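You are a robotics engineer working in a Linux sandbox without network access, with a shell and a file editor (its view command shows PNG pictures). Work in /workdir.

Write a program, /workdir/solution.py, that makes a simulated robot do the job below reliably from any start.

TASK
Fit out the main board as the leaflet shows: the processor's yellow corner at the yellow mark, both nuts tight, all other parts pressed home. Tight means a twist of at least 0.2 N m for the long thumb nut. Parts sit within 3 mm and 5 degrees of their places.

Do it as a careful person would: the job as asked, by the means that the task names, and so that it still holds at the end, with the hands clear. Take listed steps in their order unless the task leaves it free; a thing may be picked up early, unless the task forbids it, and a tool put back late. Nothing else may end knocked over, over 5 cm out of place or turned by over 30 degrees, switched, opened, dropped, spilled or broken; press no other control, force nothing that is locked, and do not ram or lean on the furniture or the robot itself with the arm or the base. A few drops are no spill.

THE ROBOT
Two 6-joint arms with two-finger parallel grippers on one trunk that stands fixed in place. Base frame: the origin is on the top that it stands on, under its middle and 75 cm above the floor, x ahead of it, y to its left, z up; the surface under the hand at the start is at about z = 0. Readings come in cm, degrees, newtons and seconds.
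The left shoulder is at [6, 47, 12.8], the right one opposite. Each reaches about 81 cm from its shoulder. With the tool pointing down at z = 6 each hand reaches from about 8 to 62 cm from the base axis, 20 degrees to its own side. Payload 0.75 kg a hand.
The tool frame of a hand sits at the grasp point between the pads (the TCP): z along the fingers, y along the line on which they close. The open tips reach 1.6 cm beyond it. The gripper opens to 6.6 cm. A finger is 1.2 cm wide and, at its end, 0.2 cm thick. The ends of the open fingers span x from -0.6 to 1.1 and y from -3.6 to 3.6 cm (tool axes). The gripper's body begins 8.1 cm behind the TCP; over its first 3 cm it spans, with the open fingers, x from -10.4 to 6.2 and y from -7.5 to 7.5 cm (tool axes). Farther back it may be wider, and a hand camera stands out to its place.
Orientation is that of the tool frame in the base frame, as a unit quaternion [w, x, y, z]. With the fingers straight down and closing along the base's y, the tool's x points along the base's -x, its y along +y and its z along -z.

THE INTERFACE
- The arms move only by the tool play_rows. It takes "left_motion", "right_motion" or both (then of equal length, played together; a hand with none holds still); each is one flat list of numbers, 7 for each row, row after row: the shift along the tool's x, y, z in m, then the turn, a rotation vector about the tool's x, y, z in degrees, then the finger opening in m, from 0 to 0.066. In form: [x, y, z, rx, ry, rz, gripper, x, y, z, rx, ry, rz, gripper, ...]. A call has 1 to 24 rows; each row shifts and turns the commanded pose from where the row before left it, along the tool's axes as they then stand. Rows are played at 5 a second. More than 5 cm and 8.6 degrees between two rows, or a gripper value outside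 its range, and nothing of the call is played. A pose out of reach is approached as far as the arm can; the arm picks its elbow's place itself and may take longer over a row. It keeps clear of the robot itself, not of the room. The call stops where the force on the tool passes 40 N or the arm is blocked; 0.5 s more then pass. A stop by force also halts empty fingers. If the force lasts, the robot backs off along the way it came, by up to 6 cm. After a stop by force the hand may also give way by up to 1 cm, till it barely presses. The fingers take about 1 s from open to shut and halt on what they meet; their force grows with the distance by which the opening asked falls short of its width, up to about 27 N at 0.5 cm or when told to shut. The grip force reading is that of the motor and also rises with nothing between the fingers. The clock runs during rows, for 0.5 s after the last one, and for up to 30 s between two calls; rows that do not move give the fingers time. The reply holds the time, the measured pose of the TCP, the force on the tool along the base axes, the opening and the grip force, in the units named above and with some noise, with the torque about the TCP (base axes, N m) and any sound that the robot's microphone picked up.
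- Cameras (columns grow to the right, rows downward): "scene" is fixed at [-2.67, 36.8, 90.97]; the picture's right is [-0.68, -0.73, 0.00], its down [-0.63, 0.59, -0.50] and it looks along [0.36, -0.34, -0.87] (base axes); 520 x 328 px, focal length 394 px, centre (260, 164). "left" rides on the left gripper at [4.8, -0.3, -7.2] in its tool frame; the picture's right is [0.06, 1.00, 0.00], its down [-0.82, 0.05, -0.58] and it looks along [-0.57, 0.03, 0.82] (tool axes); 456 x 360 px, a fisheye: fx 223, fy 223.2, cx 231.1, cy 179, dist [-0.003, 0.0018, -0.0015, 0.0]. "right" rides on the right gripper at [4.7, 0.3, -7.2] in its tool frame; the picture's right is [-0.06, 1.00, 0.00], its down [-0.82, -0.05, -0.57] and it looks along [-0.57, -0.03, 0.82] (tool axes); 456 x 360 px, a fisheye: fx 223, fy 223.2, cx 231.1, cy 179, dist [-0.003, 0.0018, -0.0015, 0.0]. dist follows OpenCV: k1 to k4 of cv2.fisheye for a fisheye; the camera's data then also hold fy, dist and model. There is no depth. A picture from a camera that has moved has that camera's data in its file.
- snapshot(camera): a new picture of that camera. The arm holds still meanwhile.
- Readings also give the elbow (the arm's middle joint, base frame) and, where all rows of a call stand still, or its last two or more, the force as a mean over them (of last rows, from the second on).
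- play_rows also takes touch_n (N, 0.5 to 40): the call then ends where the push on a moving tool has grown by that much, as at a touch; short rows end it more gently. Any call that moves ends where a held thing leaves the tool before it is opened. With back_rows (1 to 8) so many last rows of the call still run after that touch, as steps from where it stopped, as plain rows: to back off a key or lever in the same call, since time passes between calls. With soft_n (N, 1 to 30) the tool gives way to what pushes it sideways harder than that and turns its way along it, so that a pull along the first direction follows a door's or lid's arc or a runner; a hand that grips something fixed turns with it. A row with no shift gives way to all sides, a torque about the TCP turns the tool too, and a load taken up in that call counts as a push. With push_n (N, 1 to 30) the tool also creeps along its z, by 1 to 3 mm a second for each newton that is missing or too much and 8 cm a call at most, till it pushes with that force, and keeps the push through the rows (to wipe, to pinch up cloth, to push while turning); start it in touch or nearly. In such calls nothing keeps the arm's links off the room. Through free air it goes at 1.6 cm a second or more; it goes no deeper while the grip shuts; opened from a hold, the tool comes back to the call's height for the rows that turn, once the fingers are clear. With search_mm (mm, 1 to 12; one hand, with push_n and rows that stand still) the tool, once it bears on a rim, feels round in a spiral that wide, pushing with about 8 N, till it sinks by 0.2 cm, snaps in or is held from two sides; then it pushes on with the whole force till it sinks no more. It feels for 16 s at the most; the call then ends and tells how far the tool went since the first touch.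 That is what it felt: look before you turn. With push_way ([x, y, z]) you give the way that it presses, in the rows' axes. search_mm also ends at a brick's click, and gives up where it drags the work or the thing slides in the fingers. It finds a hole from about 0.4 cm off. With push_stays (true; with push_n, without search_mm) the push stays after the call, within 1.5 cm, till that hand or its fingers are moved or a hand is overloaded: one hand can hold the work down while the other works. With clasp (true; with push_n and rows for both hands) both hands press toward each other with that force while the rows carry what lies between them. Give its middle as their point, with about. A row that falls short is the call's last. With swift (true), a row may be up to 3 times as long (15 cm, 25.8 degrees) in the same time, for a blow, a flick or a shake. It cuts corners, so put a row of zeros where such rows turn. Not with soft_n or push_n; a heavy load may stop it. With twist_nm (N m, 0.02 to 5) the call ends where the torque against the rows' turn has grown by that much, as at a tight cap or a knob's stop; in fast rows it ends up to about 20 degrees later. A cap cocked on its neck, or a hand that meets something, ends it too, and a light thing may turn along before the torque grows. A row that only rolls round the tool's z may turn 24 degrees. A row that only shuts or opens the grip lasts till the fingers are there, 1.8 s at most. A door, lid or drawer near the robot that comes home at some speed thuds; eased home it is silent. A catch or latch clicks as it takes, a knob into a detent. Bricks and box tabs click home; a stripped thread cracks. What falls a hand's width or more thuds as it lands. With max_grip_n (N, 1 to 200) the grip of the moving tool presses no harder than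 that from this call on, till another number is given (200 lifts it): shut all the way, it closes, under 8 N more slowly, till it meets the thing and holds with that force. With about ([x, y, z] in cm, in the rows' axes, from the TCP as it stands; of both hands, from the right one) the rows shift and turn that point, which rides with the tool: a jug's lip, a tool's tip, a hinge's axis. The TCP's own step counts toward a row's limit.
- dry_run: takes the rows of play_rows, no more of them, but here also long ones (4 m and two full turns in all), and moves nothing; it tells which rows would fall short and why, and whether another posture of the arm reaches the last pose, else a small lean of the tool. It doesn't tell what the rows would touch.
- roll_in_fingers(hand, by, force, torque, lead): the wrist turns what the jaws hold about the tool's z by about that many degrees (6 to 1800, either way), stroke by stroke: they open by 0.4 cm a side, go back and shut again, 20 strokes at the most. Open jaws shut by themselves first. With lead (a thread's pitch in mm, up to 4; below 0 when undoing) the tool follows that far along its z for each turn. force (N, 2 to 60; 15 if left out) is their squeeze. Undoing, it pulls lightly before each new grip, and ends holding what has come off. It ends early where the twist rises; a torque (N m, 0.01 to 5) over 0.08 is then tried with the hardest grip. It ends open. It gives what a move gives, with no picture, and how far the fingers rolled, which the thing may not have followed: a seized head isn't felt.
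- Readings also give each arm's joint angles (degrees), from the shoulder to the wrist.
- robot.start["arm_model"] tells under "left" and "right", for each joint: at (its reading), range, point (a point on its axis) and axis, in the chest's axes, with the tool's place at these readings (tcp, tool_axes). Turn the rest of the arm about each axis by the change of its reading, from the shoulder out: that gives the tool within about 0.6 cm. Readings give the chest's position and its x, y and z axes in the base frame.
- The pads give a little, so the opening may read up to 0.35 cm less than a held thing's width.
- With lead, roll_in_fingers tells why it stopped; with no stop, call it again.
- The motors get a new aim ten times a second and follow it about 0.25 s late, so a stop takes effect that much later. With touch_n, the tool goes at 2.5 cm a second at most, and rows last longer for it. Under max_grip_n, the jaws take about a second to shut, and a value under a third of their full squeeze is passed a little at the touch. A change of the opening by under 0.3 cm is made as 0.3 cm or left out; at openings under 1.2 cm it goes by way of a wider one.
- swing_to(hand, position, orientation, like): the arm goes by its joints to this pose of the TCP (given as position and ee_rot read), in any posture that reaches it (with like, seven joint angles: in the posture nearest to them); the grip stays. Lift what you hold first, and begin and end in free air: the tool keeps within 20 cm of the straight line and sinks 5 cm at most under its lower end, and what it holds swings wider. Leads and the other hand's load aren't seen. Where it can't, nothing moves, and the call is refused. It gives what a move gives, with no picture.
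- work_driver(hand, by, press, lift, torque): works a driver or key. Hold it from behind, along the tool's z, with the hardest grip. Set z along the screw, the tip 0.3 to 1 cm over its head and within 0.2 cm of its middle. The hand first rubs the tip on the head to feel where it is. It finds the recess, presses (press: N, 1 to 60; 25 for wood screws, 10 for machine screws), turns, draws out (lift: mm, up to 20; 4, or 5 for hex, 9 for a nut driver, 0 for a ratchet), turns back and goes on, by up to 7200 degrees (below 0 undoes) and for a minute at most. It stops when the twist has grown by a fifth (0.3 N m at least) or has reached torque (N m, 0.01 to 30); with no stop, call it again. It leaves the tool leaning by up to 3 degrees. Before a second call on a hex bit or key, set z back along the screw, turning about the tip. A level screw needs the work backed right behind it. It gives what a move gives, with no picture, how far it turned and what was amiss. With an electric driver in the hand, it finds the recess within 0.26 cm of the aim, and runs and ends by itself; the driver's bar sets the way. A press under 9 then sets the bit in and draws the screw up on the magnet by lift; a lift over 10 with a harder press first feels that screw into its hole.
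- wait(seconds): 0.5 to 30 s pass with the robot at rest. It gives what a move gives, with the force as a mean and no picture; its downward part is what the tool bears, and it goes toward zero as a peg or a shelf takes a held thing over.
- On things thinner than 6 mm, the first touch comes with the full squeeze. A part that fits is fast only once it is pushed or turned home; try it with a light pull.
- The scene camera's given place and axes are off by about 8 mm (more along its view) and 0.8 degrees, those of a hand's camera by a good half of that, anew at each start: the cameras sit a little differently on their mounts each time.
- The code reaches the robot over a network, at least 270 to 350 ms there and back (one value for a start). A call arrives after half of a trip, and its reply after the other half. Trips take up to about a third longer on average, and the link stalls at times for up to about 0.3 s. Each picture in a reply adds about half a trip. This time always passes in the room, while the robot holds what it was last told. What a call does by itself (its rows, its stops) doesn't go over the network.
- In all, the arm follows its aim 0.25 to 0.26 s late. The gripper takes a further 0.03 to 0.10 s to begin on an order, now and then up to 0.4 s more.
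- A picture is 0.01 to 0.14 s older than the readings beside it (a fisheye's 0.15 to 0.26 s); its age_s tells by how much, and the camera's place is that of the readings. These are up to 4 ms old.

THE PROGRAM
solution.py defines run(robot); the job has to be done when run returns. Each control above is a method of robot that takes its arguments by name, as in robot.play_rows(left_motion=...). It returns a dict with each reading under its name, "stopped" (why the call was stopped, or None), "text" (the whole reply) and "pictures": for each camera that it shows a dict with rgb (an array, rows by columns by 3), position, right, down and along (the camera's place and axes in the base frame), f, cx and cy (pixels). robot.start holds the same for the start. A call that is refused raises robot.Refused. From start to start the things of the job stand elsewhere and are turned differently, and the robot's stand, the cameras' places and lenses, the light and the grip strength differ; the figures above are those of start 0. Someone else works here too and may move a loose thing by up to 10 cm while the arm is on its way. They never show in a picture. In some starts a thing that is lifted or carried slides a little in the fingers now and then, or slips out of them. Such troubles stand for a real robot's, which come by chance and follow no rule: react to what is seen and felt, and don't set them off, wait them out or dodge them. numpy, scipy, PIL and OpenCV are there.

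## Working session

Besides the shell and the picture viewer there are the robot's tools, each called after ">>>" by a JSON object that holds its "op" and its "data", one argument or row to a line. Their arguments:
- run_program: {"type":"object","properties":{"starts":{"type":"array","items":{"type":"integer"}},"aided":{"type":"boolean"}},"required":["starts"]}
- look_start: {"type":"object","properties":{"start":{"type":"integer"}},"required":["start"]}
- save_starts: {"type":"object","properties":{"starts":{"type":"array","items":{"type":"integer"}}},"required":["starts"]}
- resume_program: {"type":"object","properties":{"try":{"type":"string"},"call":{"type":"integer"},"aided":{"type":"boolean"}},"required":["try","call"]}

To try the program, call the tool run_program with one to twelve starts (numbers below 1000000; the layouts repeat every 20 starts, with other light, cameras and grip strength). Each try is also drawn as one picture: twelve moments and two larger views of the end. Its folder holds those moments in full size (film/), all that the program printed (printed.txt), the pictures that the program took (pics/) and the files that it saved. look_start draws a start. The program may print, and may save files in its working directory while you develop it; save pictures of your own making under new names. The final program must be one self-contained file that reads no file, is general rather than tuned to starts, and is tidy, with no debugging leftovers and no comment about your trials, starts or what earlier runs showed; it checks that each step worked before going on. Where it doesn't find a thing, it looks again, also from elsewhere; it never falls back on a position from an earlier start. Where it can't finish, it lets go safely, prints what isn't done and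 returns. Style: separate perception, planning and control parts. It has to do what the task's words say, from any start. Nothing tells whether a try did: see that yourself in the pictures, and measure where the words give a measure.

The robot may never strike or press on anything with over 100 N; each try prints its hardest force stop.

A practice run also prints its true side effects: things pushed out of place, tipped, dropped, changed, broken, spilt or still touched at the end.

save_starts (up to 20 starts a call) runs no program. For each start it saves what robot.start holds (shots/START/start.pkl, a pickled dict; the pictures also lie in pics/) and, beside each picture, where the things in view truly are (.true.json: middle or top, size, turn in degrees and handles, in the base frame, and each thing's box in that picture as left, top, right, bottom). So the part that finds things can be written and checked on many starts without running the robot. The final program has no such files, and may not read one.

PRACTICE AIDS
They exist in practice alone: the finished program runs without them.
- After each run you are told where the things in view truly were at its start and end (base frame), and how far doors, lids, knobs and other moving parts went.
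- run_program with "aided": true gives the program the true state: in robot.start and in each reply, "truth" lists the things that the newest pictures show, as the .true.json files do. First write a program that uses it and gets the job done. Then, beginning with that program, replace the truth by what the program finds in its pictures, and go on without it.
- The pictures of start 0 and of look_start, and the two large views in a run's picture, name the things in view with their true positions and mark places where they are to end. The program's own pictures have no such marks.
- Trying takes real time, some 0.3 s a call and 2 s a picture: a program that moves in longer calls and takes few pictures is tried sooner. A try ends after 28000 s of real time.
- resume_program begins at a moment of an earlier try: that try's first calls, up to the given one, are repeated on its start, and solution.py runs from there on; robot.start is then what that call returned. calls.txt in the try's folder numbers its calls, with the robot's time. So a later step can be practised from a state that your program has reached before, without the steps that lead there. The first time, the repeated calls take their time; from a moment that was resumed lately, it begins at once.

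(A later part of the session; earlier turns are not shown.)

```bash
cd /workdir; cat src/j_room.py src/k_grasps.py src/l_plan.py
```

```text
# ======================================================================================
# Planning: free space, routes and viewpoints
# ======================================================================================


def hand_points():
    """Points on the hand's skin: place with the fingers shut, the way each moves as they open, and its grade of margin."""
    rows = []
    for back in (0, 0.3, 0.6, 1.0, 1.5, 2.1, 2.8, 3.6, 4.6, 5.8, 7.0, 8.2, 9.2):
        x0, x1, y0, y1 = (np.interp(back, TIP[2] - FINGER[:, 0], FINGER[:, k]) for k in range(1, 5))
        grade = 1 + np.searchsorted([1.2, 3.0, 5.0], back)
        rows += [(x, s * y, TIP[2] - back, s, grade) for x in np.linspace(x0, x1, 5) for y in (y0, y1) for s in (-1, 1)]
    rows = np.array(rows + [(*point, 0, 5) for point in Solid(HAND_BODY, 2.4).points], np.float32)
    return rows[:, :3], rows[:, 3], rows[:, 4].astype(int)


HAND_POINTS, HAND_SIDES, HAND_GRADES = hand_points()


def skin(poses, openings):
    """The hand's points for an array of tool poses with their openings."""
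    poses = poses.astype(np.float32)
    points = HAND_POINTS @ np.swapaxes(poses[:, :3, :3], 1, 2) + poses[:, None, :3, 3]
    half = np.broadcast_to(openings, len(poses)).astype(np.float32) / 2
    return points + (half[:, None] * HAND_SIDES)[..., None] * poses[:, None, :3, 1]


class Room:
    """The heights of what is in the way, widened by several grades of margin."""

    MARGINS = np.array([0, 0.1, 0.2, 0.4, 0.7, 1.2, 1.8, 2.4])

    def __init__(self, scene, without=None):
        levels = [np.maximum(np.maximum(scene.heights(without), scene.clutter), scene.blanket)]
        for step in np.round(np.diff(self.MARGINS) / CELL).astype(int):
            levels.append(cv2.dilate(levels[-1], cv2.getStructuringElement(cv2.MORPH_ELLIPSE, (2 * step + 1,) * 2)))
        self.levels = np.array(levels)

    def gap(self, points, grades):
        """How high each point is above what lies within its margin."""
        return points[..., 2] - self.levels[(grades, *cell_of(points))]

    def hand_gap(self, poses, openings, wider=0):
        gaps = [(self.gap(skin(poses[k:k + 500], np.broadcast_to(openings, len(poses))[k:k + 500]), HAND_GRADES + wider)
                 - 0.6 * self.MARGINS[HAND_GRADES - 1]).min(1) for k in range(0, len(poses), 500)]
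        return np.concatenate(gaps + [[]])

    def in_sight(self, eyes, target, beyond):
        """Whether lines from the eyes to a target stay free till they are within a given distance of it."""
        lines = target + unit(eyes - target)[:, None] * np.linspace(beyond, beyond + 10, 40)[:, None]
        return self.gap(lines, 1).min(1) > 0


def between_postures(path, step=0.03):
    return np.vstack([np.linspace(a, b, 2 + int(np.abs((b - a) * [1, 1, 1, 0.5, 0.5, 0.25]).max() / step))[1:]
                      for a, b in zip(path, path[1:])])


def route(eyes, room, side, start, goal, opening, load=None):
    """Postures that lead from start to goal, with the arm raised at the shoulder as far as is needed.

    load: the points, in the tool's frame, of what the hand holds."""
    def gaps(postures):
        poses = eyes.tool(side, postures)
        gap = room.hand_gap(poses, opening, 2)
        if load is not None:
            gap = np.minimum(gap, room.gap(load @ np.swapaxes(poses[:, :3, :3], 1, 2) + poses[:, None, :3, 3], 4).min(1))
        return gap

    def lifts(q):
        raised = q - np.radians([0, 2, 4, 7, 11, 16, 23, 32])[:, None] * np.eye(6)[1]
        return list(raised[gaps(raised) > 1.0]) or [raised[-1]]

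    best, best_gap = None, -np.inf
    ups, downs = lifts(start), lifts(goal)
    for k in range(max(len(ups), len(downs))):
        up, down = ups[min(k, len(ups) - 1)], downs[min(k, len(downs) - 1)]
        gap = gaps(between_postures([up, down])).min()
        if gap > best_gap:
            best, best_gap = [up, down, goal], gap
        if gap > 1.0:
            break
    return best


def viewpoint(eyes, room, side, start, target, distance, taken, rng, steep=0.6, size=2.0):
    """A posture from which the hand's camera sees the target, near to start and from a way not yet taken, or None."""
    count, mount = 1500, eyes.calibration.mount(side)
    poses = np.tile(np.eye(4), (count, 1, 1))
    lean = Rotation.from_rotvec(np.c_[rng.normal(0, 0.45, (count, 2)), np.zeros(count)]).as_matrix()
    poses[:, :3, :3] = lean @ about(2, rng.uniform(-np.pi, np.pi, count)) @ DOWN
    sight = unit(np.c_[rng.uniform(-0.2, 0.2, count), rng.uniform(-0.4, -0.1, count), np.ones(count)]) @ mount[:3, :3].T
    ranges = distance * rng.uniform(0.95, 1.35, count)
    poses[:, :3, 3] = target - np.einsum("nij,nj->ni", poses[:, :3, :3], mount[:3, 3] + sight * ranges[:, None])
    postures, cameras = eyes.posture(side, poses), (poses @ mount)[:, :3, 3]
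    ways = unit(cameras - target)
    usable = np.flatnonzero((eyes.calibration.chains[side].margin(postures) > 4) & (ways[:, 2] > 0.35))
    usable = usable[(room.hand_gap(poses[usable], WIDEST, 2) > 1.2) & room.in_sight(cameras[usable], target, size)]
    if not len(usable):
        return None
    novelty = np.min([np.linalg.norm(ways - way, axis=1) for way in taken] + [np.full(count, 0.9)], axis=0)
    score = novelty + steep * ways[:, 2] - ranges / distance - 0.08 * np.abs(postures - start).max(1)
    return postures[usable[score[usable].argmax()]]
# ======================================================================================
# Planning: ways to hold a part
# ======================================================================================

LEEWAY = 0.8
NEAR_TIPS = HAND_GRADES <= 3
PAD = np.array([(x, 0, TIP[2] - back) for x in np.linspace(-0.05, 0.75, 5) for back in np.arange(0.05, 1.5, 0.15)])


@dataclass
class Grasps:
    """Poses of the tool in a part's frame, with the widths between the fingers and what each grasp costs."""
    poses: np.ndarray
    widths: np.ndarray
    costs: np.ndarray

    def __len__(self):
        return len(self.widths)

    def __getitem__(self, index):
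        return Grasps(self.poses[index], self.widths[index], self.costs[index])

    def openings(self):
        return np.minimum(self.widths + LEEWAY, WIDEST)

    def turned(self, symmetries):
        """These grasps for each of the part's symmetries, one after the other."""
        count = len(symmetries)
        return Grasps((symmetries[:, None] @ self.poses).reshape(-1, 4, 4), np.tile(self.widths, count), np.tile(self.costs, count))


def clearances(solid, points):
    return solid.clearance(points.reshape(-1, 3)).reshape(points.shape[:-1])


def pad_contact(solid, poses, widths):
    """The share of the worse pad that lies on the part."""
    pads = PAD + np.multiply.outer(np.outer(widths / 2 - 0.1, [-1, 1]), Y)[:, :, None]
    points = np.einsum("nij,nspj->nspi", poses[:, :3, :3], pads) + poses[:, None, None, :3, 3]
    return (clearances(solid, points) < 0.03).mean(2).min(1)


@functools.cache
def grasps_of(kind):
    rows = []
    for (middle, axis, width), sign, degrees, bite in itertools.product(kind.grips, (-1, 1), range(0, 360, 15), (0, 0.25, 0.55, 0.9)):
        along = turn(axis, degrees) @ (Y if abs(axis[2]) > 0.9 else -Z)
        R = np.c_[np.cross(sign * axis, along), sign * axis, along]
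        rows.append((pose(R, middle + bite * along - R @ TIP), width))
    poses, widths = (np.array(column) for column in zip(*rows))
    contact = pad_contact(kind.solid, poses, widths)
    free = (clearances(kind.solid, skin(poses, widths + 0.2)) - 0.6 * (HAND_GRADES == 5)).min(1) > 0.07
    costs = 0.25 / (contact + 0.1)
    if kind.rolls() and kind.turns < 12:
        sight = unit(TIP - CAMERA_PLACE) @ np.swapaxes(poses[:, :3, :3], 1, 2)
        costs += 1.5 * (sight[:, 2] < -0.7) * (poses[:, 2, 2] > -0.95)
    return Grasps(poses, widths, costs)[free & (contact > 0.07)]


def slips_off(kind, grasps, ways):
    """Whether the opened fingers come off the part without touching it, along the given ways in its frame."""
    points = skin(grasps.poses, grasps.openings())[:, NEAR_TIPS]
    ways = np.broadcast_to(ways, (len(grasps), 3))[:, None]
    return np.min([clearances(kind.solid, points + d * ways).min(1) for d in (0.25, 0.5, 0.8, 1.2, 1.8, 2.6)], axis=0) > 0.12


def hand_balls(grasps):
    """Middles of balls that cover the hand, in the part's frame, and their radii."""
    rows = []
    for back in (0.35, 1.1, 2.0, 3.1, 4.5, 6.2, 8.2):
        x0, x1, y0, y1 = (np.interp(back, TIP[2] - FINGER[:, 0], FINGER[:, k]) for k in range(1, 5))
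        rows += [((x0 + x1) / 2, s * (y0 + y1) / 2, TIP[2] - back, s, 0.55 * (x1 - x0)) for s in (-1, 1)]
    rows += [(0, y, -9, 0, 3.4) for y in (-5.5, 0, 5.5)] + [(0, 0, z, 0, 4.5) for z in (-14, -20)]
    rows = np.array(rows + [(5.3, 0, -8.5, 0, 2), (-9, 0, -12, 0, 3.6), (-5.5, 0, -12.5, 0, 3)], np.float32)
    local = rows[:, :3] + np.outer(grasps.widths / 2 + 0.4, rows[:, 3])[..., None] * Y
    return (local @ np.swapaxes(grasps.poses[:, :3, :3], 1, 2) + grasps.poses[:, None, :3, 3]).astype(np.float32), rows[:, 4]


def hands_gap(first, second):
    """How far apart two hands stay, for pairs of grasps on one part."""
    (a, radii), (b, _) = hand_balls(first), hand_balls(second)
    squares = (a ** 2).sum(2)[:, :, None] + (b ** 2).sum(2)[:, None] - 2 * a @ np.swapaxes(b, 1, 2)
    return (np.sqrt(np.maximum(squares, 0)) - 1.1 * (radii[:, None] + radii)).min((1, 2))
# ======================================================================================
# Planning: from where a part lies to its seat
# ======================================================================================


def other(side):
    return SIDES[1 - SIDES.index(side)]


def free_spots(room, radius):
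    """Level, open places to set a part down on: the best one of each of a few zones."""
    heights, step = room.levels[0, ::5, ::5], 5 * CELL
    x, y = np.meshgrid(*(CORNER[k] + step * np.arange(heights.shape[k]) for k in (0, 1)), indexing="ij")

    def highest(image, reach):
        return cv2.dilate(image, cv2.getStructuringElement(cv2.MORPH_ELLIPSE, (2 * round(reach / step) + 1,) * 2))

    tops = room.levels[3, ::5, ::5]
    level = (highest(tops, radius + 0.5) + highest(-heights, radius + 1.0) < 0.05) & (heights < MAT_TOP + 0.05)
    crowd = sum(np.clip(highest(tops, reach) - heights - 0.5 * (reach - 2), 0, 3) / reach for reach in (2.5, 4, 6, 9))
    spots = []
    for x0, y0 in ((-20, 0), (-17, 20), (-17, -20), (2, 24), (2, -24)):
        score = np.where(level, crowd + 0.04 * np.hypot(x - x0, y - y0), np.inf)
        best = np.unravel_index(score.argmin(), score.shape)
        spots += [np.array([x[best], y[best], heights[best]])] if score[best] < 2 else []
    return spots


@dataclass
class Move:
    """What to do next: the action, the pose of the part for it, and the hand and grasp that take it there or over."""
    cost: float
    action: str
    site: np.ndarray
    side: str
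    grasp: Grasps


class Planner:
    """Finds the cheapest way to a part's seat: straight there, or with changes of grasp on the table or between the hands."""

    STAGING, HANDOVER = 2.0, 3.0

    def __init__(self, eyes, scene, part, seat, whim):
        """whim gives random extra costs, so that a new attempt need not repeat a failed one."""
        self.eyes, self.kind, self.room = eyes, part.kind, Room(scene, part)
        self.seat, self.symmetries, self.grasps = seat, part.kind.symmetries(), grasps_of(part.kind)
        self.own = {side: self.grasps.costs + whim(len(self.grasps)) for side in SIDES}
        self.values = {side: self.own[side] + self.seat_costs(side, self.grasps).min(0) for side in SIDES}
        self.stages, self.takers = [], None

    def site_costs(self, side, sites, grasps):
        """What it costs to grip or let go at sites that are tilted alike, by site, symmetry and grasp."""
        turned, up, chain = grasps.turned(self.symmetries), sites[0][2, :3], self.eyes.calibration.chains[side]
        costs = np.full((len(sites), len(turned)), np.inf)
        usable = np.flatnonzero((turned.poses[:, :3, 2] @ up < -0.45) & (np.abs(turned.poses[:, :3, 1] @ up) < 0.72))
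        usable = usable[slips_off(self.kind, turned[usable], up)] if len(usable) else usable
        tools = np.asarray(sites)[:, None] @ turned.poses[usable]
        margin = np.minimum(*(chain.margin(self.eyes.posture(side, shift(height * Z) @ tools)) for height in (0, 3)))
        i, j = np.nonzero(margin > 1)
        gap = self.room.hand_gap(tools[i, j], turned.openings()[usable[j]])
        i, j, gap = i[gap > 0], j[gap > 0], gap[gap > 0]
        gap = np.minimum(gap, self.room.hand_gap(tools[i, j], turned.widths[usable[j]]))
        cramped = self.room.hand_gap(tools[i, j], turned.openings()[usable[j]], 1) < 0
        lean = np.arccos(-tools[i, j, 2, 2].clip(-1, 1)) ** 2 + 4 * tools[i, j, 2, 1] ** 2
        cost = 1.5 * np.exp(-margin[i, j] / 7) + 0.8 * (1 - gap / 0.2).clip(0) + 0.7 * cramped + 0.4 * lean
        costs[i, usable[j]] = np.where(gap > 0, cost, np.inf)
        return costs.reshape(len(sites), len(self.symmetries), len(grasps))

    def seat_costs(self, side, grasps):
        """What it costs to put the part in, by symmetry and grasp. Pressing does the last of the way."""
        lean = np.degrees(np.arccos(-grasps.poses[:, 2, 2].clip(-1, 1)))
        tips = grasps.poses[:, :3, :3] @ TIP + grasps.poses[:, :3, 3]
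        costs = 1.0 * (lean / 45) ** 2 + 0.3 * np.linalg.norm(tips[:, :2], axis=1) + 4 * grasps.poses[:, 2, 1] ** 2
        if self.kind is NUT:
            costs = np.where((lean < 8) & (grasps.widths > 2), costs, np.inf)
        deep, shallow = (self.site_costs(side, [shift(lift * Z) @ self.seat], grasps)[0] for lift in (0.0, 0.25))
        return costs + np.minimum(deep, shallow + 0.4)

    def meetings(self, side, givers):
        """Costs and poses of the part for handing it over in the air, by giver and taker."""
        takers, first = self.takers, SIDES.index(side)
        cosine = givers.poses[:, :3, 2] @ takers.poses[:, :3, 2].T
        costs, sites = np.full(cosine.shape, np.inf), np.zeros(cosine.shape + (4, 4), np.float32)
        i, j = np.nonzero((cosine < 0.3) & (cosine > -0.6))
        gap = np.concatenate([hands_gap(givers[i[k:k + 2000]], takers[j[k:k + 2000]]) for k in range(0, len(i), 2000)] + [[]])
        i, j, gap = i[gap > 0.1], j[gap > 0.1], gap[gap > 0.1]
        a, b = givers.poses[i, :3, 2], takers.poses[j, :3, 2]
        up, left = -unit(a + b), unit(b - a) * (1 - 2 * first)
        axes = np.stack([np.cross(left, up), left, up], 1)
        for pitch, roll in itertools.product((0, -25), (0, -18, 18)):
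            M = np.tile(np.eye(4), (len(i), 1, 1))
            M[:, :3, :3] = turn(Y, pitch) @ turn(X, roll) @ axes
            M[:, :3, 3] = np.array([28, 0, 19]) - M[:, :3, :3] @ self.kind.middle()
            M = self.eyes.calibration.base() @ M
            margin = np.minimum(*(self.eyes.calibration.chains[s].margin(self.eyes.posture(s, M @ G))
                                  for s, G in ((side, givers.poses[i]), (other(side), takers.poses[j]))))
            cost = np.where(margin > 10, self.HANDOVER + 3 * np.exp(-margin / 10) + (1 - gap / 0.8).clip(0), np.inf)
            better = cost < costs[i, j]
            costs[i[better], j[better]], sites[i[better], j[better]] = cost[better], M[better]
        return costs, sites

    def widen(self):
        """Takes changes of grasp into the reckoning."""
        kind, grasps = self.kind, self.grasps
        spots = free_spots(self.room, np.linalg.norm(kind.solid.high - kind.middle()))
        for rest in kind.rests if spots else []:
            sites = np.array([shift(spot) @ pose(turn(Z, yaw)) @ rest for spot in spots for yaw in range(0, 360, 45)])
            self.stages.append((sites, self.STAGING + (0.15 / kind.firmness(rest[:3, :3])) ** 2 * (not kind.rolls()), None))
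        tables = [{side: self.site_costs(side, sites, grasps).min(1) for side in SIDES} for sites, _, _ in self.stages]
        square = np.abs(grasps.poses[:, :3, 2]).max(1) > 0.99
        self.taking = np.flatnonzero(square & slips_off(kind, grasps, -grasps.poses[:, :3, 2]) & (grasps.costs < 1.5))
        some = self.symmetries[::max(1, kind.turns // 4)]
        self.takers, self.taking = grasps[self.taking].turned(some), np.tile(self.taking, len(some))
        pairs = {side: self.meetings(side, grasps)[0] for side in SIDES}
        for _ in range(3):
            self.stages = [(sites, cost, np.min([(table[s] + self.values[s]).min(1) for s in SIDES], axis=0))
                           for (sites, cost, _), table in zip(self.stages, tables)]
            for side in SIDES:
                ways = [(table[side] + onward[:, None]).min(0) + cost for (_, cost, onward), table in zip(self.stages, tables)]
                ways.append((pairs[side] + self.values[other(side)][self.taking]).min(1, initial=np.inf))
                self.values[side] = np.minimum(self.values[side], self.own[side] + np.min(ways, axis=0))

    def best(self, moves, good):
        """The cheapest of the moves that a function lists, looking at changes of grasp only if none is good."""
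        move = min(moves(), key=lambda m: m.cost)
        if move.cost > good and self.takers is None:
            self.widen()
            move = min(moves(), key=lambda m: m.cost)
        return move if np.isfinite(move.cost) else None

    def pick(self, site):
        """How to take up the part where it lies."""
        tables = {side: self.site_costs(side, [site], self.grasps)[0] for side in SIDES}

        def moves():
            for side in SIDES:
                total = tables[side] + self.values[side]
                s, g = np.unravel_index(total.argmin(), total.shape)
                yield Move(total[s, g], "pick", site @ self.symmetries[s], side, self.grasps[[g]])

        return self.best(moves, 5.0)

    def onward(self, side, grasp):
        """What to do with the part when it is held so."""
        def moves():
            costs = self.seat_costs(side, grasp)[:, 0]
            yield Move(costs.min(), "seat", self.seat @ self.symmetries[costs.argmin()], side, grasp)
            for sites, cost, values in self.stages:
                total = self.site_costs(side, sites, grasp)[..., 0] + values[:, None] + cost
                k, s = np.unravel_index(total.argmin(), total.shape)
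                yield Move(total[k, s], "stage", sites[k] @ self.symmetries[s], side, grasp)
            if self.takers is not None and len(self.takers):
                costs, sites = self.meetings(side, grasp)
                total = costs[0] + self.values[other(side)][self.taking]
                k = total.argmin()
                yield Move(total[k], "hand over", sites[0, k].astype(float), other(side), self.takers[[k]])

        return self.best(moves, 4.5)
```

```bash
cd /workdir; cat src/p_arm.py src/q_worker.py src/r_skills.py; cat dev/h.py dev/exp1.py dev/eng.py dev/tp.py dev/st.py dev/sheet.py dev/tpl.py
```

```text
# ======================================================================================
# Control: one arm
# ======================================================================================


class Arm:
    """Drives one arm through postures, allowing for the slack that friction leaves between aim and joint."""

    LEVER = np.array([50, 50, 35, 20, 20, 5])

    def __init__(self, robot, side, chain):
        self.robot, self.side, self.chain = robot, side, chain
        self.read(robot.start)
        self.aim, self.bias = self.q.copy(), np.zeros(6)
        self.opening = WIDEST

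    def read(self, reply):
        self.reply = reply
        self.q = self.chain.inverse(read_pose(reply, self.side))
        self.width = reply[self.side + "_width"]
        self.force = np.array(reply[self.side + "_force"])

    def slack(self, q):
        return np.radians([0.1, 0.115 * self.chain.load(q)[1], 0.36, 0.1, 0.16, 0.13])

    def rows(self, aims, still):
        rows, last = [], self.chain.forward(self.aim)
        for M in self.chain.forward(np.reshape(aims, (-1, 6))):
            step, last = inv(last) @ M, M
            rows.append([*step[:3, 3] / 100, *np.degrees(rotvec(step)), self.opening / 100])
        return rows + [[0, 0, 0, 0, 0, 0, self.opening / 100]] * still

    def play(self, aims, still=1, **options):
        """Plays one row for each aim; tells whether all of them ran."""
        rows = self.rows(aims, still)
        for first in range(0, len(rows), 24):
            motion = [float(value) for row in rows[first:first + 24] for value in row]
            self.read(self.robot.play_rows(**{self.side + "_motion": motion}, **options))
            if self.reply["stopped"] or "out of reach" in self.reply["text"]:
                self.aim, self.bias = self.q.copy(), np.zeros(6)
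                return False
        self.aim = np.array(aims[-1]) if len(aims) else self.aim
        return True

    def follow(self, path, pace=3.5, still=1, **options):
        """Moves through the postures of a path, at no more than pace cm a row."""
        start, slack = self.q.copy(), self.slack(path[-1])
        joint, aim, way, aims = start, self.aim, np.zeros(6), []
        for q in between_postures([start] + list(path), 0.004):
            moved = np.abs(q - joint) * self.LEVER > 0.03
            way, joint = np.where(moved, np.sign(q - joint), way), np.where(moved, q, joint)
            aim = np.where(way * (q - joint) >= 0, q, joint) + way * slack + self.bias
            aims.append(np.where(way != 0, aim, self.aim))
        aims, last, chosen = between_postures([self.aim] + aims, 0.006), self.chain.forward(self.aim), []
        for k, M in enumerate(self.chain.forward(aims)[:-1]):
            if np.linalg.norm(M[:3, 3] - last[:3, 3]) > pace or angle(inv(last) @ M) > min(6.5, 3 * pace + 1):
                chosen, last = chosen + [k], M
        if not self.play(aims[chosen + [-1]], still, **options):
            return False
        travel = np.degrees(np.abs(self.q - start))
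        trust = np.where(way != 0, np.clip(0.4 + travel / 20, 0, 0.8), 0)
        self.bias += trust * np.clip(self.aim - self.q - way * slack - self.bias, -0.02, 0.02)
        return True
# ======================================================================================
# Control: looking and moving
# ======================================================================================

SURVEY = {"left": [(0, 4), (0, 2), (13, 4), (13, 18), (12, 31), (-2, 32), (-2, 19), (-18, 31), (-19, 17), (-19, 3)],
          "right": [(0, -5), (0, -4), (13, -12), (12, -29), (1, -32), (0, -19), (-13, -25), (-19, -7)]}


class Trouble(Exception):
    """A step did not work out."""


class Body:
    """Both arms with their cameras. One arm works at a time, while the other waits at its own side."""

    def __init__(self, robot):
        start = robot.start
        chains = {side: Chain(start["arm_model"][side], np.array(start["chest position"])) for side in SIDES}
        self.robot, self.eyes, self.scene = robot, Eyes(start, chains), Scene()
        self.arms = {side: Arm(robot, side, chains[side]) for side in SIDES}
        self.rests = {side: chains[side].inverse(pose(turn(Z, -s * 30) @ DOWN, (30, s * 33, 24))) for side, s in zip(SIDES, (1, -1))}
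        self.rng = np.random.default_rng(0)
        self.hold = None

    def tool(self, side):
        return self.eyes.tool(side, self.arms[side].q)

    def picture(self, side):
        return self.robot.snapshot(camera=side)["pictures"][side]

    def look(self, side):
        if self.hold:
            self.hold.part.pose = self.hold.carried(self.tool(self.hold.side))
        return self.eyes.develop(side, self.picture(side), self.arms[side].width, self.scene.bodies() + [self.hand(other(side))])

    def hand(self, side):
        return Solid(HAND_BODY + finger_pieces(self.arms[side].width), 100), self.tool(side)

    def holds(self, side):
        return self.hold is not None and self.hold.side == side

    def room(self):
        return Room(self.scene, self.hold and self.hold.part)

    def swing(self, side, goal):
        arm, load = self.arms[side], None
        if self.holds(side):
            load = self.hold.carried(np.eye(4))
            load = apply(load, looks_of(self.hold.part.kind).outline + self.hold.part.kind.middle())
        if not arm.follow(route(self.eyes, self.room(), side, arm.q, goal, max(arm.opening, arm.width), load)):
            raise Trouble("the arm was stopped on its way")

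    def park(self, side):
        if np.abs(self.arms[side].q - self.rests[side]).max() > 0.1:
            self.swing(side, self.rests[side])

    def travel(self, side, goal):
        """Takes one arm to a posture, after the other has made way."""
        self.park(other(side))
        self.swing(side, goal)

    def glide(self, side, M, pace=1.5, **options):
        """Moves the tool straight to a pose."""
        now = self.tool(side)
        count = 1 + int(max(np.linalg.norm(M[:3, 3] - now[:3, 3]) / 0.7, angle(inv(now) @ M) / 4))
        path = self.eyes.posture(side, np.array([blend(now, M, s) for s in np.linspace(0, 1, count + 1)[1:]]))
        if not np.isfinite(path).all():
            raise Trouble("the place is out of reach")
        if not self.arms[side].follow(path, pace, **options):
            raise Trouble("the hand was stopped")

    def approach(self, side, M, stops, way=Z):
        """Moves in on a pose by steps that end so far before it, each taking up the error that the last one left."""
        for k, distance in enumerate(stops):
            left = (self.tool(side)[:3, 3] - M[:3, 3]) @ way
            if left > distance + 0.08:
                self.glide(side, shift(distance * way) @ M, 1.0 if k == 0 else 0.4)

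    def rise(self, side, height):
        """Lifts the tool straight up, as far as the arm reaches."""
        M, chain = self.tool(side), self.arms[side].chain
        while height > 1 and chain.margin(self.eyes.posture(side, shift(height * Z) @ M)) < -0.5:
            height -= 0.5
        self.glide(side, shift(height * Z) @ M, 0.8)

    def find_kit(self):
        for side in SIDES:
            self.eyes.see_fingers(side, self.robot.start["pictures"][side], self.arms[side].width)
        self.arms["right"].follow([self.rests["right"]])
        arm = self.arms["left"]
        for x, y in ((34, 8), (30, 18), (30, -2), (38, 0), (26, 8)):
            arm.follow([arm.chain.inverse(pose(turn(Y, 15) @ DOWN, (x, y, 19)))])
            picture = self.picture("left")
            if self.eyes.find_stand("left", picture, arm.width):
                self.eyes.develop("left", picture, arm.width, [])
                return
        raise Trouble("the board is not to be seen")

    def survey(self):
        """Views of the whole work place. Each picture is developed anew once all of them have taught the calibration."""
        room, taken = self.room(), []
        for side in SIDES:
            ways = []
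            for x, y in SURVEY[side]:
                target, arm = np.array([x, y, 2.0]), self.arms[side]
                goal = viewpoint(self.eyes, room, side, arm.q, target, 21, ways[-2:], self.rng, 1.6, 9)
                if goal is not None:
                    self.travel(side, goal)
                    picture = self.picture(side)
                    view = self.eyes.develop(side, picture, arm.width, self.scene.bodies())
                    ways.append(unit(view.pose[:3, 3] - target))
                    taken.append((side, picture, arm.width, self.scene.bodies(), not view.located))
        return [self.eyes.develop(*shot) for shot in taken]
# ======================================================================================
# Control: handling the parts
# ======================================================================================

HOVER = 3.0


class Hands(Body):
    """Takes parts up, sets them down, hands them over and puts them in."""

    def grip(self, side, opening):
        arm = self.arms[side]
        arm.opening = opening
        arm.play([], 2)

    def close_on(self, side, part, grasp):
        tool = self.tool(side)
        self.grip(side, 0.0)
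        if not -0.45 < self.arms[side].width - grasp.widths[0] < 0.25:
            self.grip(side, grasp.openings()[0])
            raise Trouble("the fingers did not meet the part as they should")
        self.hold = Hold(side, part, grasp, tool)

    def see_held(self):
        hold = self.hold
        view = self.look(hold.side)
        return hold.update(self.scene, view, self.tool(hold.side))

    def pick(self, part, move):
        side, grasp = move.side, move.grasp
        part.pose = move.site
        target = part.pose @ grasp.poses[0]
        openings = np.minimum(grasp.widths[0] + np.array([1.8, 1.3, LEEWAY]), WIDEST)
        fits = self.room().hand_gap(np.array([target] * 3), openings, 1) > 0
        self.arms[side].opening = openings[fits.argmax() if fits.any() else -1]
        self.travel(side, self.eyes.posture(side, shift(HOVER * Z) @ target))
        if not confirm(self.scene, part, self.look(side)):
            part.sure = False
            raise Trouble("the part is not where it was")
        self.approach(side, part.pose @ grasp.poses[0], (1.3, 0.45, 0, 0))
        self.close_on(side, part, grasp)
        self.rise(side, HOVER)
        self.see_held()

    def let_go(self):
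        hold = self.hold
        hold.part.pose, hold.part.views = hold.carried(self.tool(hold.side)), []
        self.grip(hold.side, hold.grasp.openings()[0])
        self.hold = None
        self.rise(hold.side, HOVER)

    def hover_over(self, site, height):
        hold = self.hold
        self.travel(hold.side, self.eyes.posture(hold.side, shift(height * Z) @ hold.tool_for(site)))
        self.see_held()

    def stage(self, move):
        hold = self.hold
        self.hover_over(move.site, 2.0)
        self.approach(hold.side, hold.tool_for(move.site), (0.7, 0.2, -0.1))
        self.let_go()
"""harness: logging proxy, checkpoints"""
from st import *
import eng, traceback
LOG=open('log.txt','a',buffering=1)
def log(*a): print(*a,file=LOG)
class Proxy:
    def __init__(s,robot,n=0): s.r=robot; s.n=n; s.start=robot.start; s.Refused=robot.Refused; s.t=0
    def __getattr__(s,name):
        f=getattr(s.r,name)
        def g(**k):
            r=f(**k); s.n+=1; s.last=r; s.t=r.get('time_s',s.t)
            o={a:(len(b)//7 if a.endswith('motion') else b) for a,b in k.items() if a!='push_way'}
            extra=[l for l in r['text'].split('\n') if l.strip() and 'joints allow' not in l and not any(l.startswith(p) for p in ('time_s','left_','right_','chest','stops so far','stopped in'))] if name!='snapshot' else []
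            if extra or r.get('stopped') or len(k)>1: log(f'   [{s.n}] {name} {o} {(r.get("stopped") or "").replace("the commanded pose is now the measured one","SYNC")} ',' / '.join(extra)[:400])
            return r
        return g
def checkpoint(W,name,**extra):
    r=W.robot; W.robot=None
    for a in W.arms.values(): a.robot=None; a.reply={k:v for k,v in a.reply.items() if k not in('pictures',)}
    pickle.dump((W,r.n,extra),open(f'cp_{name}.pkl','wb')); log('CHECKPOINT',name,'call',r.n)
    W.robot=r
    for a in W.arms.values(): a.robot=r
def restore(robot,path):
    W,n,extra=pickle.load(open(path,'rb')); W.robot=Proxy(robot,n)
    for a in W.arms.values(): a.robot=W.robot
    return W,extra
def desc(m):
    T=m.site@m.grasp.poses[0]; return f"{m.action[:5]} {m.side[0]} w{m.grasp.widths[0]:.1f} t{np.degrees(np.arccos(-T[2,2])):.0f}{'lo' if T[2,0]<-0.2 else ''} c{m.cost:.1f}"+(f" @{m.site[0,3]:.0f},{m.site[1,3]:.0f} up{m.site[2,:3].round(1).tolist()}" if m.action=='stage' else '')
def fmt(d): return '[%.2f %.2f %.2f | %.1f %.1f %.1f]'%(*d[:3],*np.degrees(d[3:]))
SHOTS=[]
def shot(W,view,part,label):
    SHOTS.append((overlay(view,[(part.kind.solid,part.pose)],surroundings(W.scene,part),2,part.middle(),75 if part.kind.solid.radius<4.5 else 130)[::1],label))
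    ims=[cv2.resize(i,(300,300),interpolation=cv2.INTER_AREA) for i,_ in SHOTS[-1:]]; im=ims[0].copy(); cv2.putText(im,f'{W.robot.n} {label}',(3,13),0,0.45,(255,0,0),1)
    os.makedirs('shots',exist_ok=True); cv2.imwrite(f'shots/{W.robot.n:04d}.png',im[...,::-1]); SHOTS.clear()
CUR={}
_look=Body.look
def look2(self,side):
    v=_look(self,side); CUR['view']=v; CUR['W']=self; return v
Body.look=look2
_confirm=eng.confirm
def confirm2(scene,part,view):
    M=part.pose; r=_confirm(scene,part,view); log('  confirm',r,part.sure,'located',view.located,fmt(difference(part.pose,M))); shot(CUR['W'],view,part,'confirm'); return r
eng.confirm=confirm=confirm2
_update=Hold.update
def update2(self,scene,view,tool):
    r=_update(self,scene,view,tool); log(f'  held {r} sup {self.fit.support:.2f} n {self.fit.count} located {view.located}',fmt(self.change) if r else '',f'w {CUR["W"].arms[self.side].width:.2f}'); shot(CUR['W'],view,self.part,'held'); return r
Hold.update=update2
_glide=Body.glide
def glide2(self,side,M,*a,**k):
    _glide(self,side,M,*a,**k); log(f'   glide {self.robot.n} err',fmt(difference(self.tool(side),M)),'F',self.arms[side].force)
Body.glide=glide2

def observe(W,side,target,label,n=1,dist=13,half=2.5,taken=None):
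    taken=[] if taken is None else taken; ims=[]
    for i in range(n):
        g=viewpoint(W.eyes,W.room(),side,W.arms[side].q,np.array(target,float),dist,taken,W.rng,-0.5,2.0)
        W.swing(side,g); v=W.look(side); taken.append(unit(v.pose[:3,3]-target)); snap(W,v,target,label,half)
def snap(W,v,target,label,half=2.5):
    im=np.clip(look(v,target,half,300),0,255).astype(np.uint8); cv2.putText(im,f'{W.robot.n} {label}',(3,13),0,0.45,(255,0,0),1)
    os.makedirs('shots',exist_ok=True); cv2.imwrite(f'shots/{W.robot.n:04d}.png',im[...,::-1])
import sys; sys.path.insert(0,'/workdir/dev')
from h import *
def seat(W,m):
    hold=W.hold; side=hold.side; k=hold.part.kind; arm=W.arms[side]
    W.hover_over(m.site,k.entry+1.3)
    W.approach(side,hold.tool_for(m.site),(k.entry+0.6,k.entry+0.15))
    checkpoint(W,NAME[k].split()[0],move=m)
    log('  before',fmt(difference(hold.carried(W.tool(side)),m.site)))
    way=(W.tool(side)[:3,:3].T@-Z).tolist()
    arm.play([],3,push_n=10,push_way=way,**({} if k is PROCESSOR else dict(search_mm=4))); arm.aim=arm.q.copy()
    log('  after',fmt(difference(hold.carried(W.tool(side)),m.site)),arm.force)
    W.see_held(); log('  seen',fmt(difference(hold.part.pose,m.site)))
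    part=hold.part; W.let_go(); confirm(W.scene,part,W.look(side)); log('  free',fmt(difference(part.pose,m.site)))
def run(robot):
    W=Hands(Proxy(robot)); W.find_kit(); V=W.survey(); W.scene.map_ground(V,W.eyes.calibration.base()); find_parts(W.scene,V,W.rng)
    checkpoint(W,'survey')
    for (n,k,s),p in list(zip(STEPS,W.scene.parts))[:9]:
        P=Planner(W.eyes,W.scene,p,shift(s),np.zeros); log('STEP',n)
        try:
          for _ in range(6):
            m=P.onward(W.hold.side,W.hold.grasp) if W.hold else P.pick(p.pose); log(' ',W.robot.n,desc(m))
            if m.action=='pick': W.pick(p,m)
            elif m.action=='stage': W.stage(m); confirm(W.scene,p,W.look(m.side))
            else: seat(W,m); break
        except Trouble as e:
            log('TROUBLE',e)
            if W.hold: W.let_go()
            else: W.rise(m.side,3)
"""exec the src pieces into this namespace, plus dev helpers"""
import glob as _g, pickle, sys, time, os
os.environ.setdefault('OPENBLAS_NUM_THREADS','1'); os.environ.setdefault('OMP_NUM_THREADS','1')
for _f in sorted(_g.glob('/workdir/src/[a-z]_*.py')): exec(compile(open(_f).read(),_f,'exec'))
sys.path.insert(0,'/workdir/dev')
from show import grid, load, snaps
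np.set_printoptions(precision=3,suppress=True,linewidth=170)
def overlay(view,bodies,others=[],scale=3,centre=None,half=60,cols=[(255,0,0),(0,255,0),(255,0,255),(0,255,255)]):
    im=np.clip(view.rgb*view.gain,0,255).astype(np.uint8); o=np.zeros(2)
    if centre is not None:
        c=view.project(np.array(centre,float)) if len(centre)==3 else np.array(centre); o=np.round(c)-half
        im=cv2.warpAffine(im,np.array([[1,0,-o[0]],[0,1,-o[1]]],float),(2*half,2*half))
    im=cv2.resize(im,None,fx=scale,fy=scale,interpolation=cv2.INTER_CUBIC)
    for k,(s,M) in enumerate(bodies):
        e=visible_edges(view,s,M,others+[b for j,b in enumerate(bodies) if j!=k]); uv=(view.project(apply(M,s.points[e.index]))-o+0.5)*scale-0.5
        for u,v in np.round(uv).astype(int):
            if 0<=u<im.shape[1]-1 and 0<=v<im.shape[0]-1: im[v:v+1+(scale>2),u:u+1+(scale>2)]=cols[k%len(cols)]
    return im
def fit_shape(build,P,obs,free,iters=(3,2,2,1.5,1.5),sig=0.1,pose_info=None,spacing=0.15):
    """obs: list of [views, M, others]; poses refined too. P dict is updated."""
    P0=dict(P)
    for reach in iters:
        S=Solid(build(P),spacing); D=[]
        for k in free:
            c=np.vstack([p.corners for p in build({**P,k:P[k]+0.001})]); d=(c-S.corners)/0.001
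            D.append(d[S.ends[:,0]]*(1-S.share)+d[S.ends[:,1]]*S.share)
        D=np.array(D); n=len(free); H=np.eye(n)/sig**2; g=np.array([P0[k]-P[k] for k in free])/sig**2; rs=[]
        for ob in obs:
            views,M,others=ob[:3]
            if pose_info is not None: M=ob[1]=fit_pose(views,S,M,others,pose_info,(reach,reach)).pose
            Hl=np.zeros((n+6,n+6)); gl=np.zeros(n+6)
            for v in views:
                e=visible_edges(v,S,M,others); pts,gr,off,w=measure_edges(v,S,M,e,reach)
                J=np.hstack([np.einsum('knc,nc->nk',D[:,e.index],gr@M[:3,:3]),gr,np.cross(pts-M[:3,3],gr)])
                w=w/(1+(off/(0.4*reach))**2)**2/0.49; Hl+=J.T@(J*w[:,None]); gl+=J.T@(w*off); rs.append(np.abs(off[w>0.1]))
            A=Hl[n:,n:]+(pose_info if pose_info is not None else np.eye(6)*1e12)
            H+=Hl[:n,:n]-Hl[:n,n:]@np.linalg.solve(A,Hl[n:,:n]); g+=gl[:n]-Hl[:n,n:]@np.linalg.solve(A,gl[n:])
        st=np.linalg.solve(H,g)
        for k,s in zip(free,st): P[k]=P[k]+1.3*s
    sd=np.sqrt(np.diag(np.linalg.inv(H)))
    print('med px',np.median(np.concatenate(rs)).round(3),' '.join(f'{k}={P[k]:.3f}'+('?' if s>0.02 else '') for k,s in zip(free,sd)))
    return P
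def ortho(views,x0,x1,y0,y1,z,cell=0.05,ticks=2,best=True):
    """rows: x from x1 (top) down to x0; columns y from y1 (left) to y0"""
    xs=np.arange(x1,x0,-cell); ys=np.arange(y1,y0,-cell); P=np.dstack(np.meshgrid(xs,ys,[z],indexing='ij')); out=np.zeros(P.shape,np.float32); sc=np.full(P.shape[:2],-1e9)
    for v in views:
        uv=v.project(P); d=v.pose[:3,3]-P; r=np.linalg.norm(d,axis=-1); s=np.where(v.shows(uv),(d[...,2]/r)**4/r,-1e9); m=s>sc
        out[m]=v.gain*cv2.remap(v.rgb,uv[...,0].astype(np.float32),uv[...,1].astype(np.float32),cv2.INTER_CUBIC)[m]; sc[m]=s[m]
    out=np.clip(out,0,255).astype(np.uint8)
    for x in np.arange(np.ceil(x0/ticks)*ticks,x1,ticks):
        r=int(round((x1-x)/cell)); cv2.putText(out,f'{x:g}',(0,r+4),0,0.4,(255,0,0),1)
        for y in np.arange(np.ceil(y0/ticks)*ticks,y1,ticks):
            c=int(round((y1-y)/cell)); out[max(r-1,0):r+1,max(c-1,0):c+1]=(255,0,0)
    for y in np.arange(np.ceil(y0/ticks)*ticks,y1,ticks): cv2.putText(out,f'{y:g}',(int((y1-y)/cell)-8,out.shape[0]-3),0,0.4,(255,0,0),1)
    return out
def save(im,name): cv2.imwrite(f'/workdir/v/{name}.png',np.clip(im,0,255).astype(np.uint8)[...,::-1])
def look(v,c,half=2.0,n=240,up=(0,0,1)):
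    c=np.asarray(c,float); a=unit(c-v.pose[:3,3]); u=np.array(up,float)
    if abs(a@u)>0.97: u=np.array([1.,0,0])
    r=unit(np.cross(a,u)); d=np.cross(a,r); g=np.linspace(-half,half,n)
    uv=v.project(c+g[None,:,None]*r+g[:,None,None]*d).astype(np.float32)
    return v.gain*cv2.remap(v.rgb,uv[...,0],uv[...,1],cv2.INTER_CUBIC)
def dump_views(B,name):
    L=B.eyes.lenses
    pickle.dump(dict(lens={s:dict(f=L[s].f[0],fy=L[s].f[1],cx=L[s].c[0],cy=L[s].c[1],dist=L[s].k[:-1][::-1]) for s in SIDES},
      views=[('left' if v.lens is L['left'] else 'right',v.rgb.astype(np.float16),v.pose,np.packbits(v.free),v.located) for v in B.views],cal=(B.eyes.calibration.x,B.eyes.calibration.stand,B.eyes.calibration.mounts,B.eyes.calibration.records)),open(name,'wb'))
def load_views(name):
    D=pickle.load(open(name,'rb')); L={s:Lens({**D['lens'][s],'rgb':D['views'][0][1]}) for s in SIDES}; V=[]
    for s,rgb,M,fr,loc in D['views']:
        v=View(rgb.astype(np.float32),L[s],M,np.unpackbits(fr).reshape(rgb.shape[:2])>0,loc); v.side=s; V.append(v)
    return V,D
import sys,json,glob; sys.path.insert(0,'/workdir/dev')
from eng import *
NAMES={'processor':'processor','heat sink':'heat sink','processor fan':'fan','long thumb nut':'first nut','blue memory module':'first memory module','green network card':'green card','red sound card':'red card','chipset cooler':'chipset cooler','black beeper':'beeper','orange firmware module':'orange module','purple security module':'purple module','teal flash module':'teal module','yellow loopback plug':'first yellow plug','white loopback plug':'white plug'}
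KIND={n:k for n,k,_ in STEPS}; NAME={}
for n,k,_ in STEPS: NAME.setdefault(k,n.replace('first ',''))
def truth(s):
    T={}
    for f in glob.glob(f'/workdir/shots/{s%20}/pics/*.true.json'):
        for t in json.load(open(f))['things']: T[(t['name'],tuple(t['centre']))]=t
    dy=[t for t in T.values() if t['name']=='processor'][0]['centre'][1]+16.5; o=np.array([37.5,3+dy,0])
    return [(KIND[NAMES[t['name']]],np.array(t['centre'])-o,t) for t in T.values() if t['name'] in NAMES]
def surveys(): return sorted(glob.glob('/workdir/runs/00[89]*/survey.pkl'),key=lambda f:int(f.split('start')[1].split('/')[0]))
if __name__=='__main__':
  for f in surveys():
    s=int(f.split('start')[1].split('/')[0])
    if str(s) not in sys.argv[1:]: continue
    V,D=load_views(f); S=Scene(); S.map_ground(V); T=truth(s); kinds=list(NAME); rng=np.random.default_rng(0); t=time.time()
    P=likely_places(S,V,kinds,4); print(s,'places',round(time.time()-t,1)); B=[(KIT,np.eye(4))]+GROUND; H=cv2.erode(S.floor,np.ones((3,3)))
    for k in kinds:
        t=time.time(); out=[]
        for p in P[k]:
            g=sight(k,p,V,B,H,rng)
            if g is None: out.append('-'); continue
            m=apply(g.pose,k.middle()); d=min([np.linalg.norm(m-c) for kk,c,_ in T if kk is k]+[99])
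            out.append(f"{'*' if d<1 else ''}({m[0]:.0f},{m[1]:.0f}) {g.colour:.2f} {g.edges:.2f}"+(f' d{d:.2f}' if d<1 else ''))
        print('  ',NAME[k][:10].ljust(10),' | '.join(out),round(time.time()-t,1))
"""pickling of program state, kinds by reference"""
from tp import *
import copyreg,eng
KINDS=[k for _,k,_ in STEPS]
def kind_at(i): return KINDS[i]
copyreg.pickle(Kind,lambda k:(kind_at,(KINDS.index(k),)))
def lens_of(f,c,k,shape): return Lens(dict(f=f[0],fy=f[1],cx=c[0],cy=c[1],dist=k[:-1][::-1],rgb=np.zeros(shape)))
copyreg.pickle(Lens,lambda L:(lens_of,(L.f,L.c,L.k,(L.height,L.width))))
import sys,glob,cv2,numpy as np
from show import grid
run=glob.glob(f'/workdir/runs/{sys.argv[1]}*')[0]; a,b=(int(sys.argv[2]),int(sys.argv[3])) if len(sys.argv)>2 else (0,9999)
fs=[f for f in sorted(glob.glob(run+'/shots/*.png')) if a<=int(f[-8:-4])<=b][:24]
grid([cv2.imread(f)[...,::-1] for f in fs],min(6,len(fs)),'a',labels=['']*99)
from st import *
def desc(m):
    T=m.site@m.grasp.poses[0]; return f"{m.action[:5]} {m.side[0]} w{m.grasp.widths[0]:.1f} t{np.degrees(np.arccos(-T[2,2])):.0f} c{m.cost:.1f}"+(f" @{m.site[0,3]:.0f},{m.site[1,3]:.0f} up{m.site[2,:3].round(1).tolist()}" if m.action=='stage' else '')
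for s in sys.argv[1:]:
    E,S,V=pickle.load(open(f'sv{s}.pkl','rb')); print('START',s)
    for (n,k,seat),p in zip(STEPS,S.parts):
        t=time.time(); out=[]; m0=p.middle(); up=p.pose[2,:3]
        P=Planner(E,S,p,shift(seat),np.zeros); m=P.pick(p.pose)
        for _ in range(8):
            if m is None: out.append('NONE'); break
            out.append(desc(m))
            if m.action=='seat': break
            m=P.pick(m.site) if m.action=='stage' else P.onward(m.side,m.grasp)
        p.pose=shift(seat); print(f'  {n[-13:]:13} ({m0[0]:.0f},{m0[1]:.0f}) z{up[2]:.1f} {time.time()-t:.0f}s',' > '.join(out))
```

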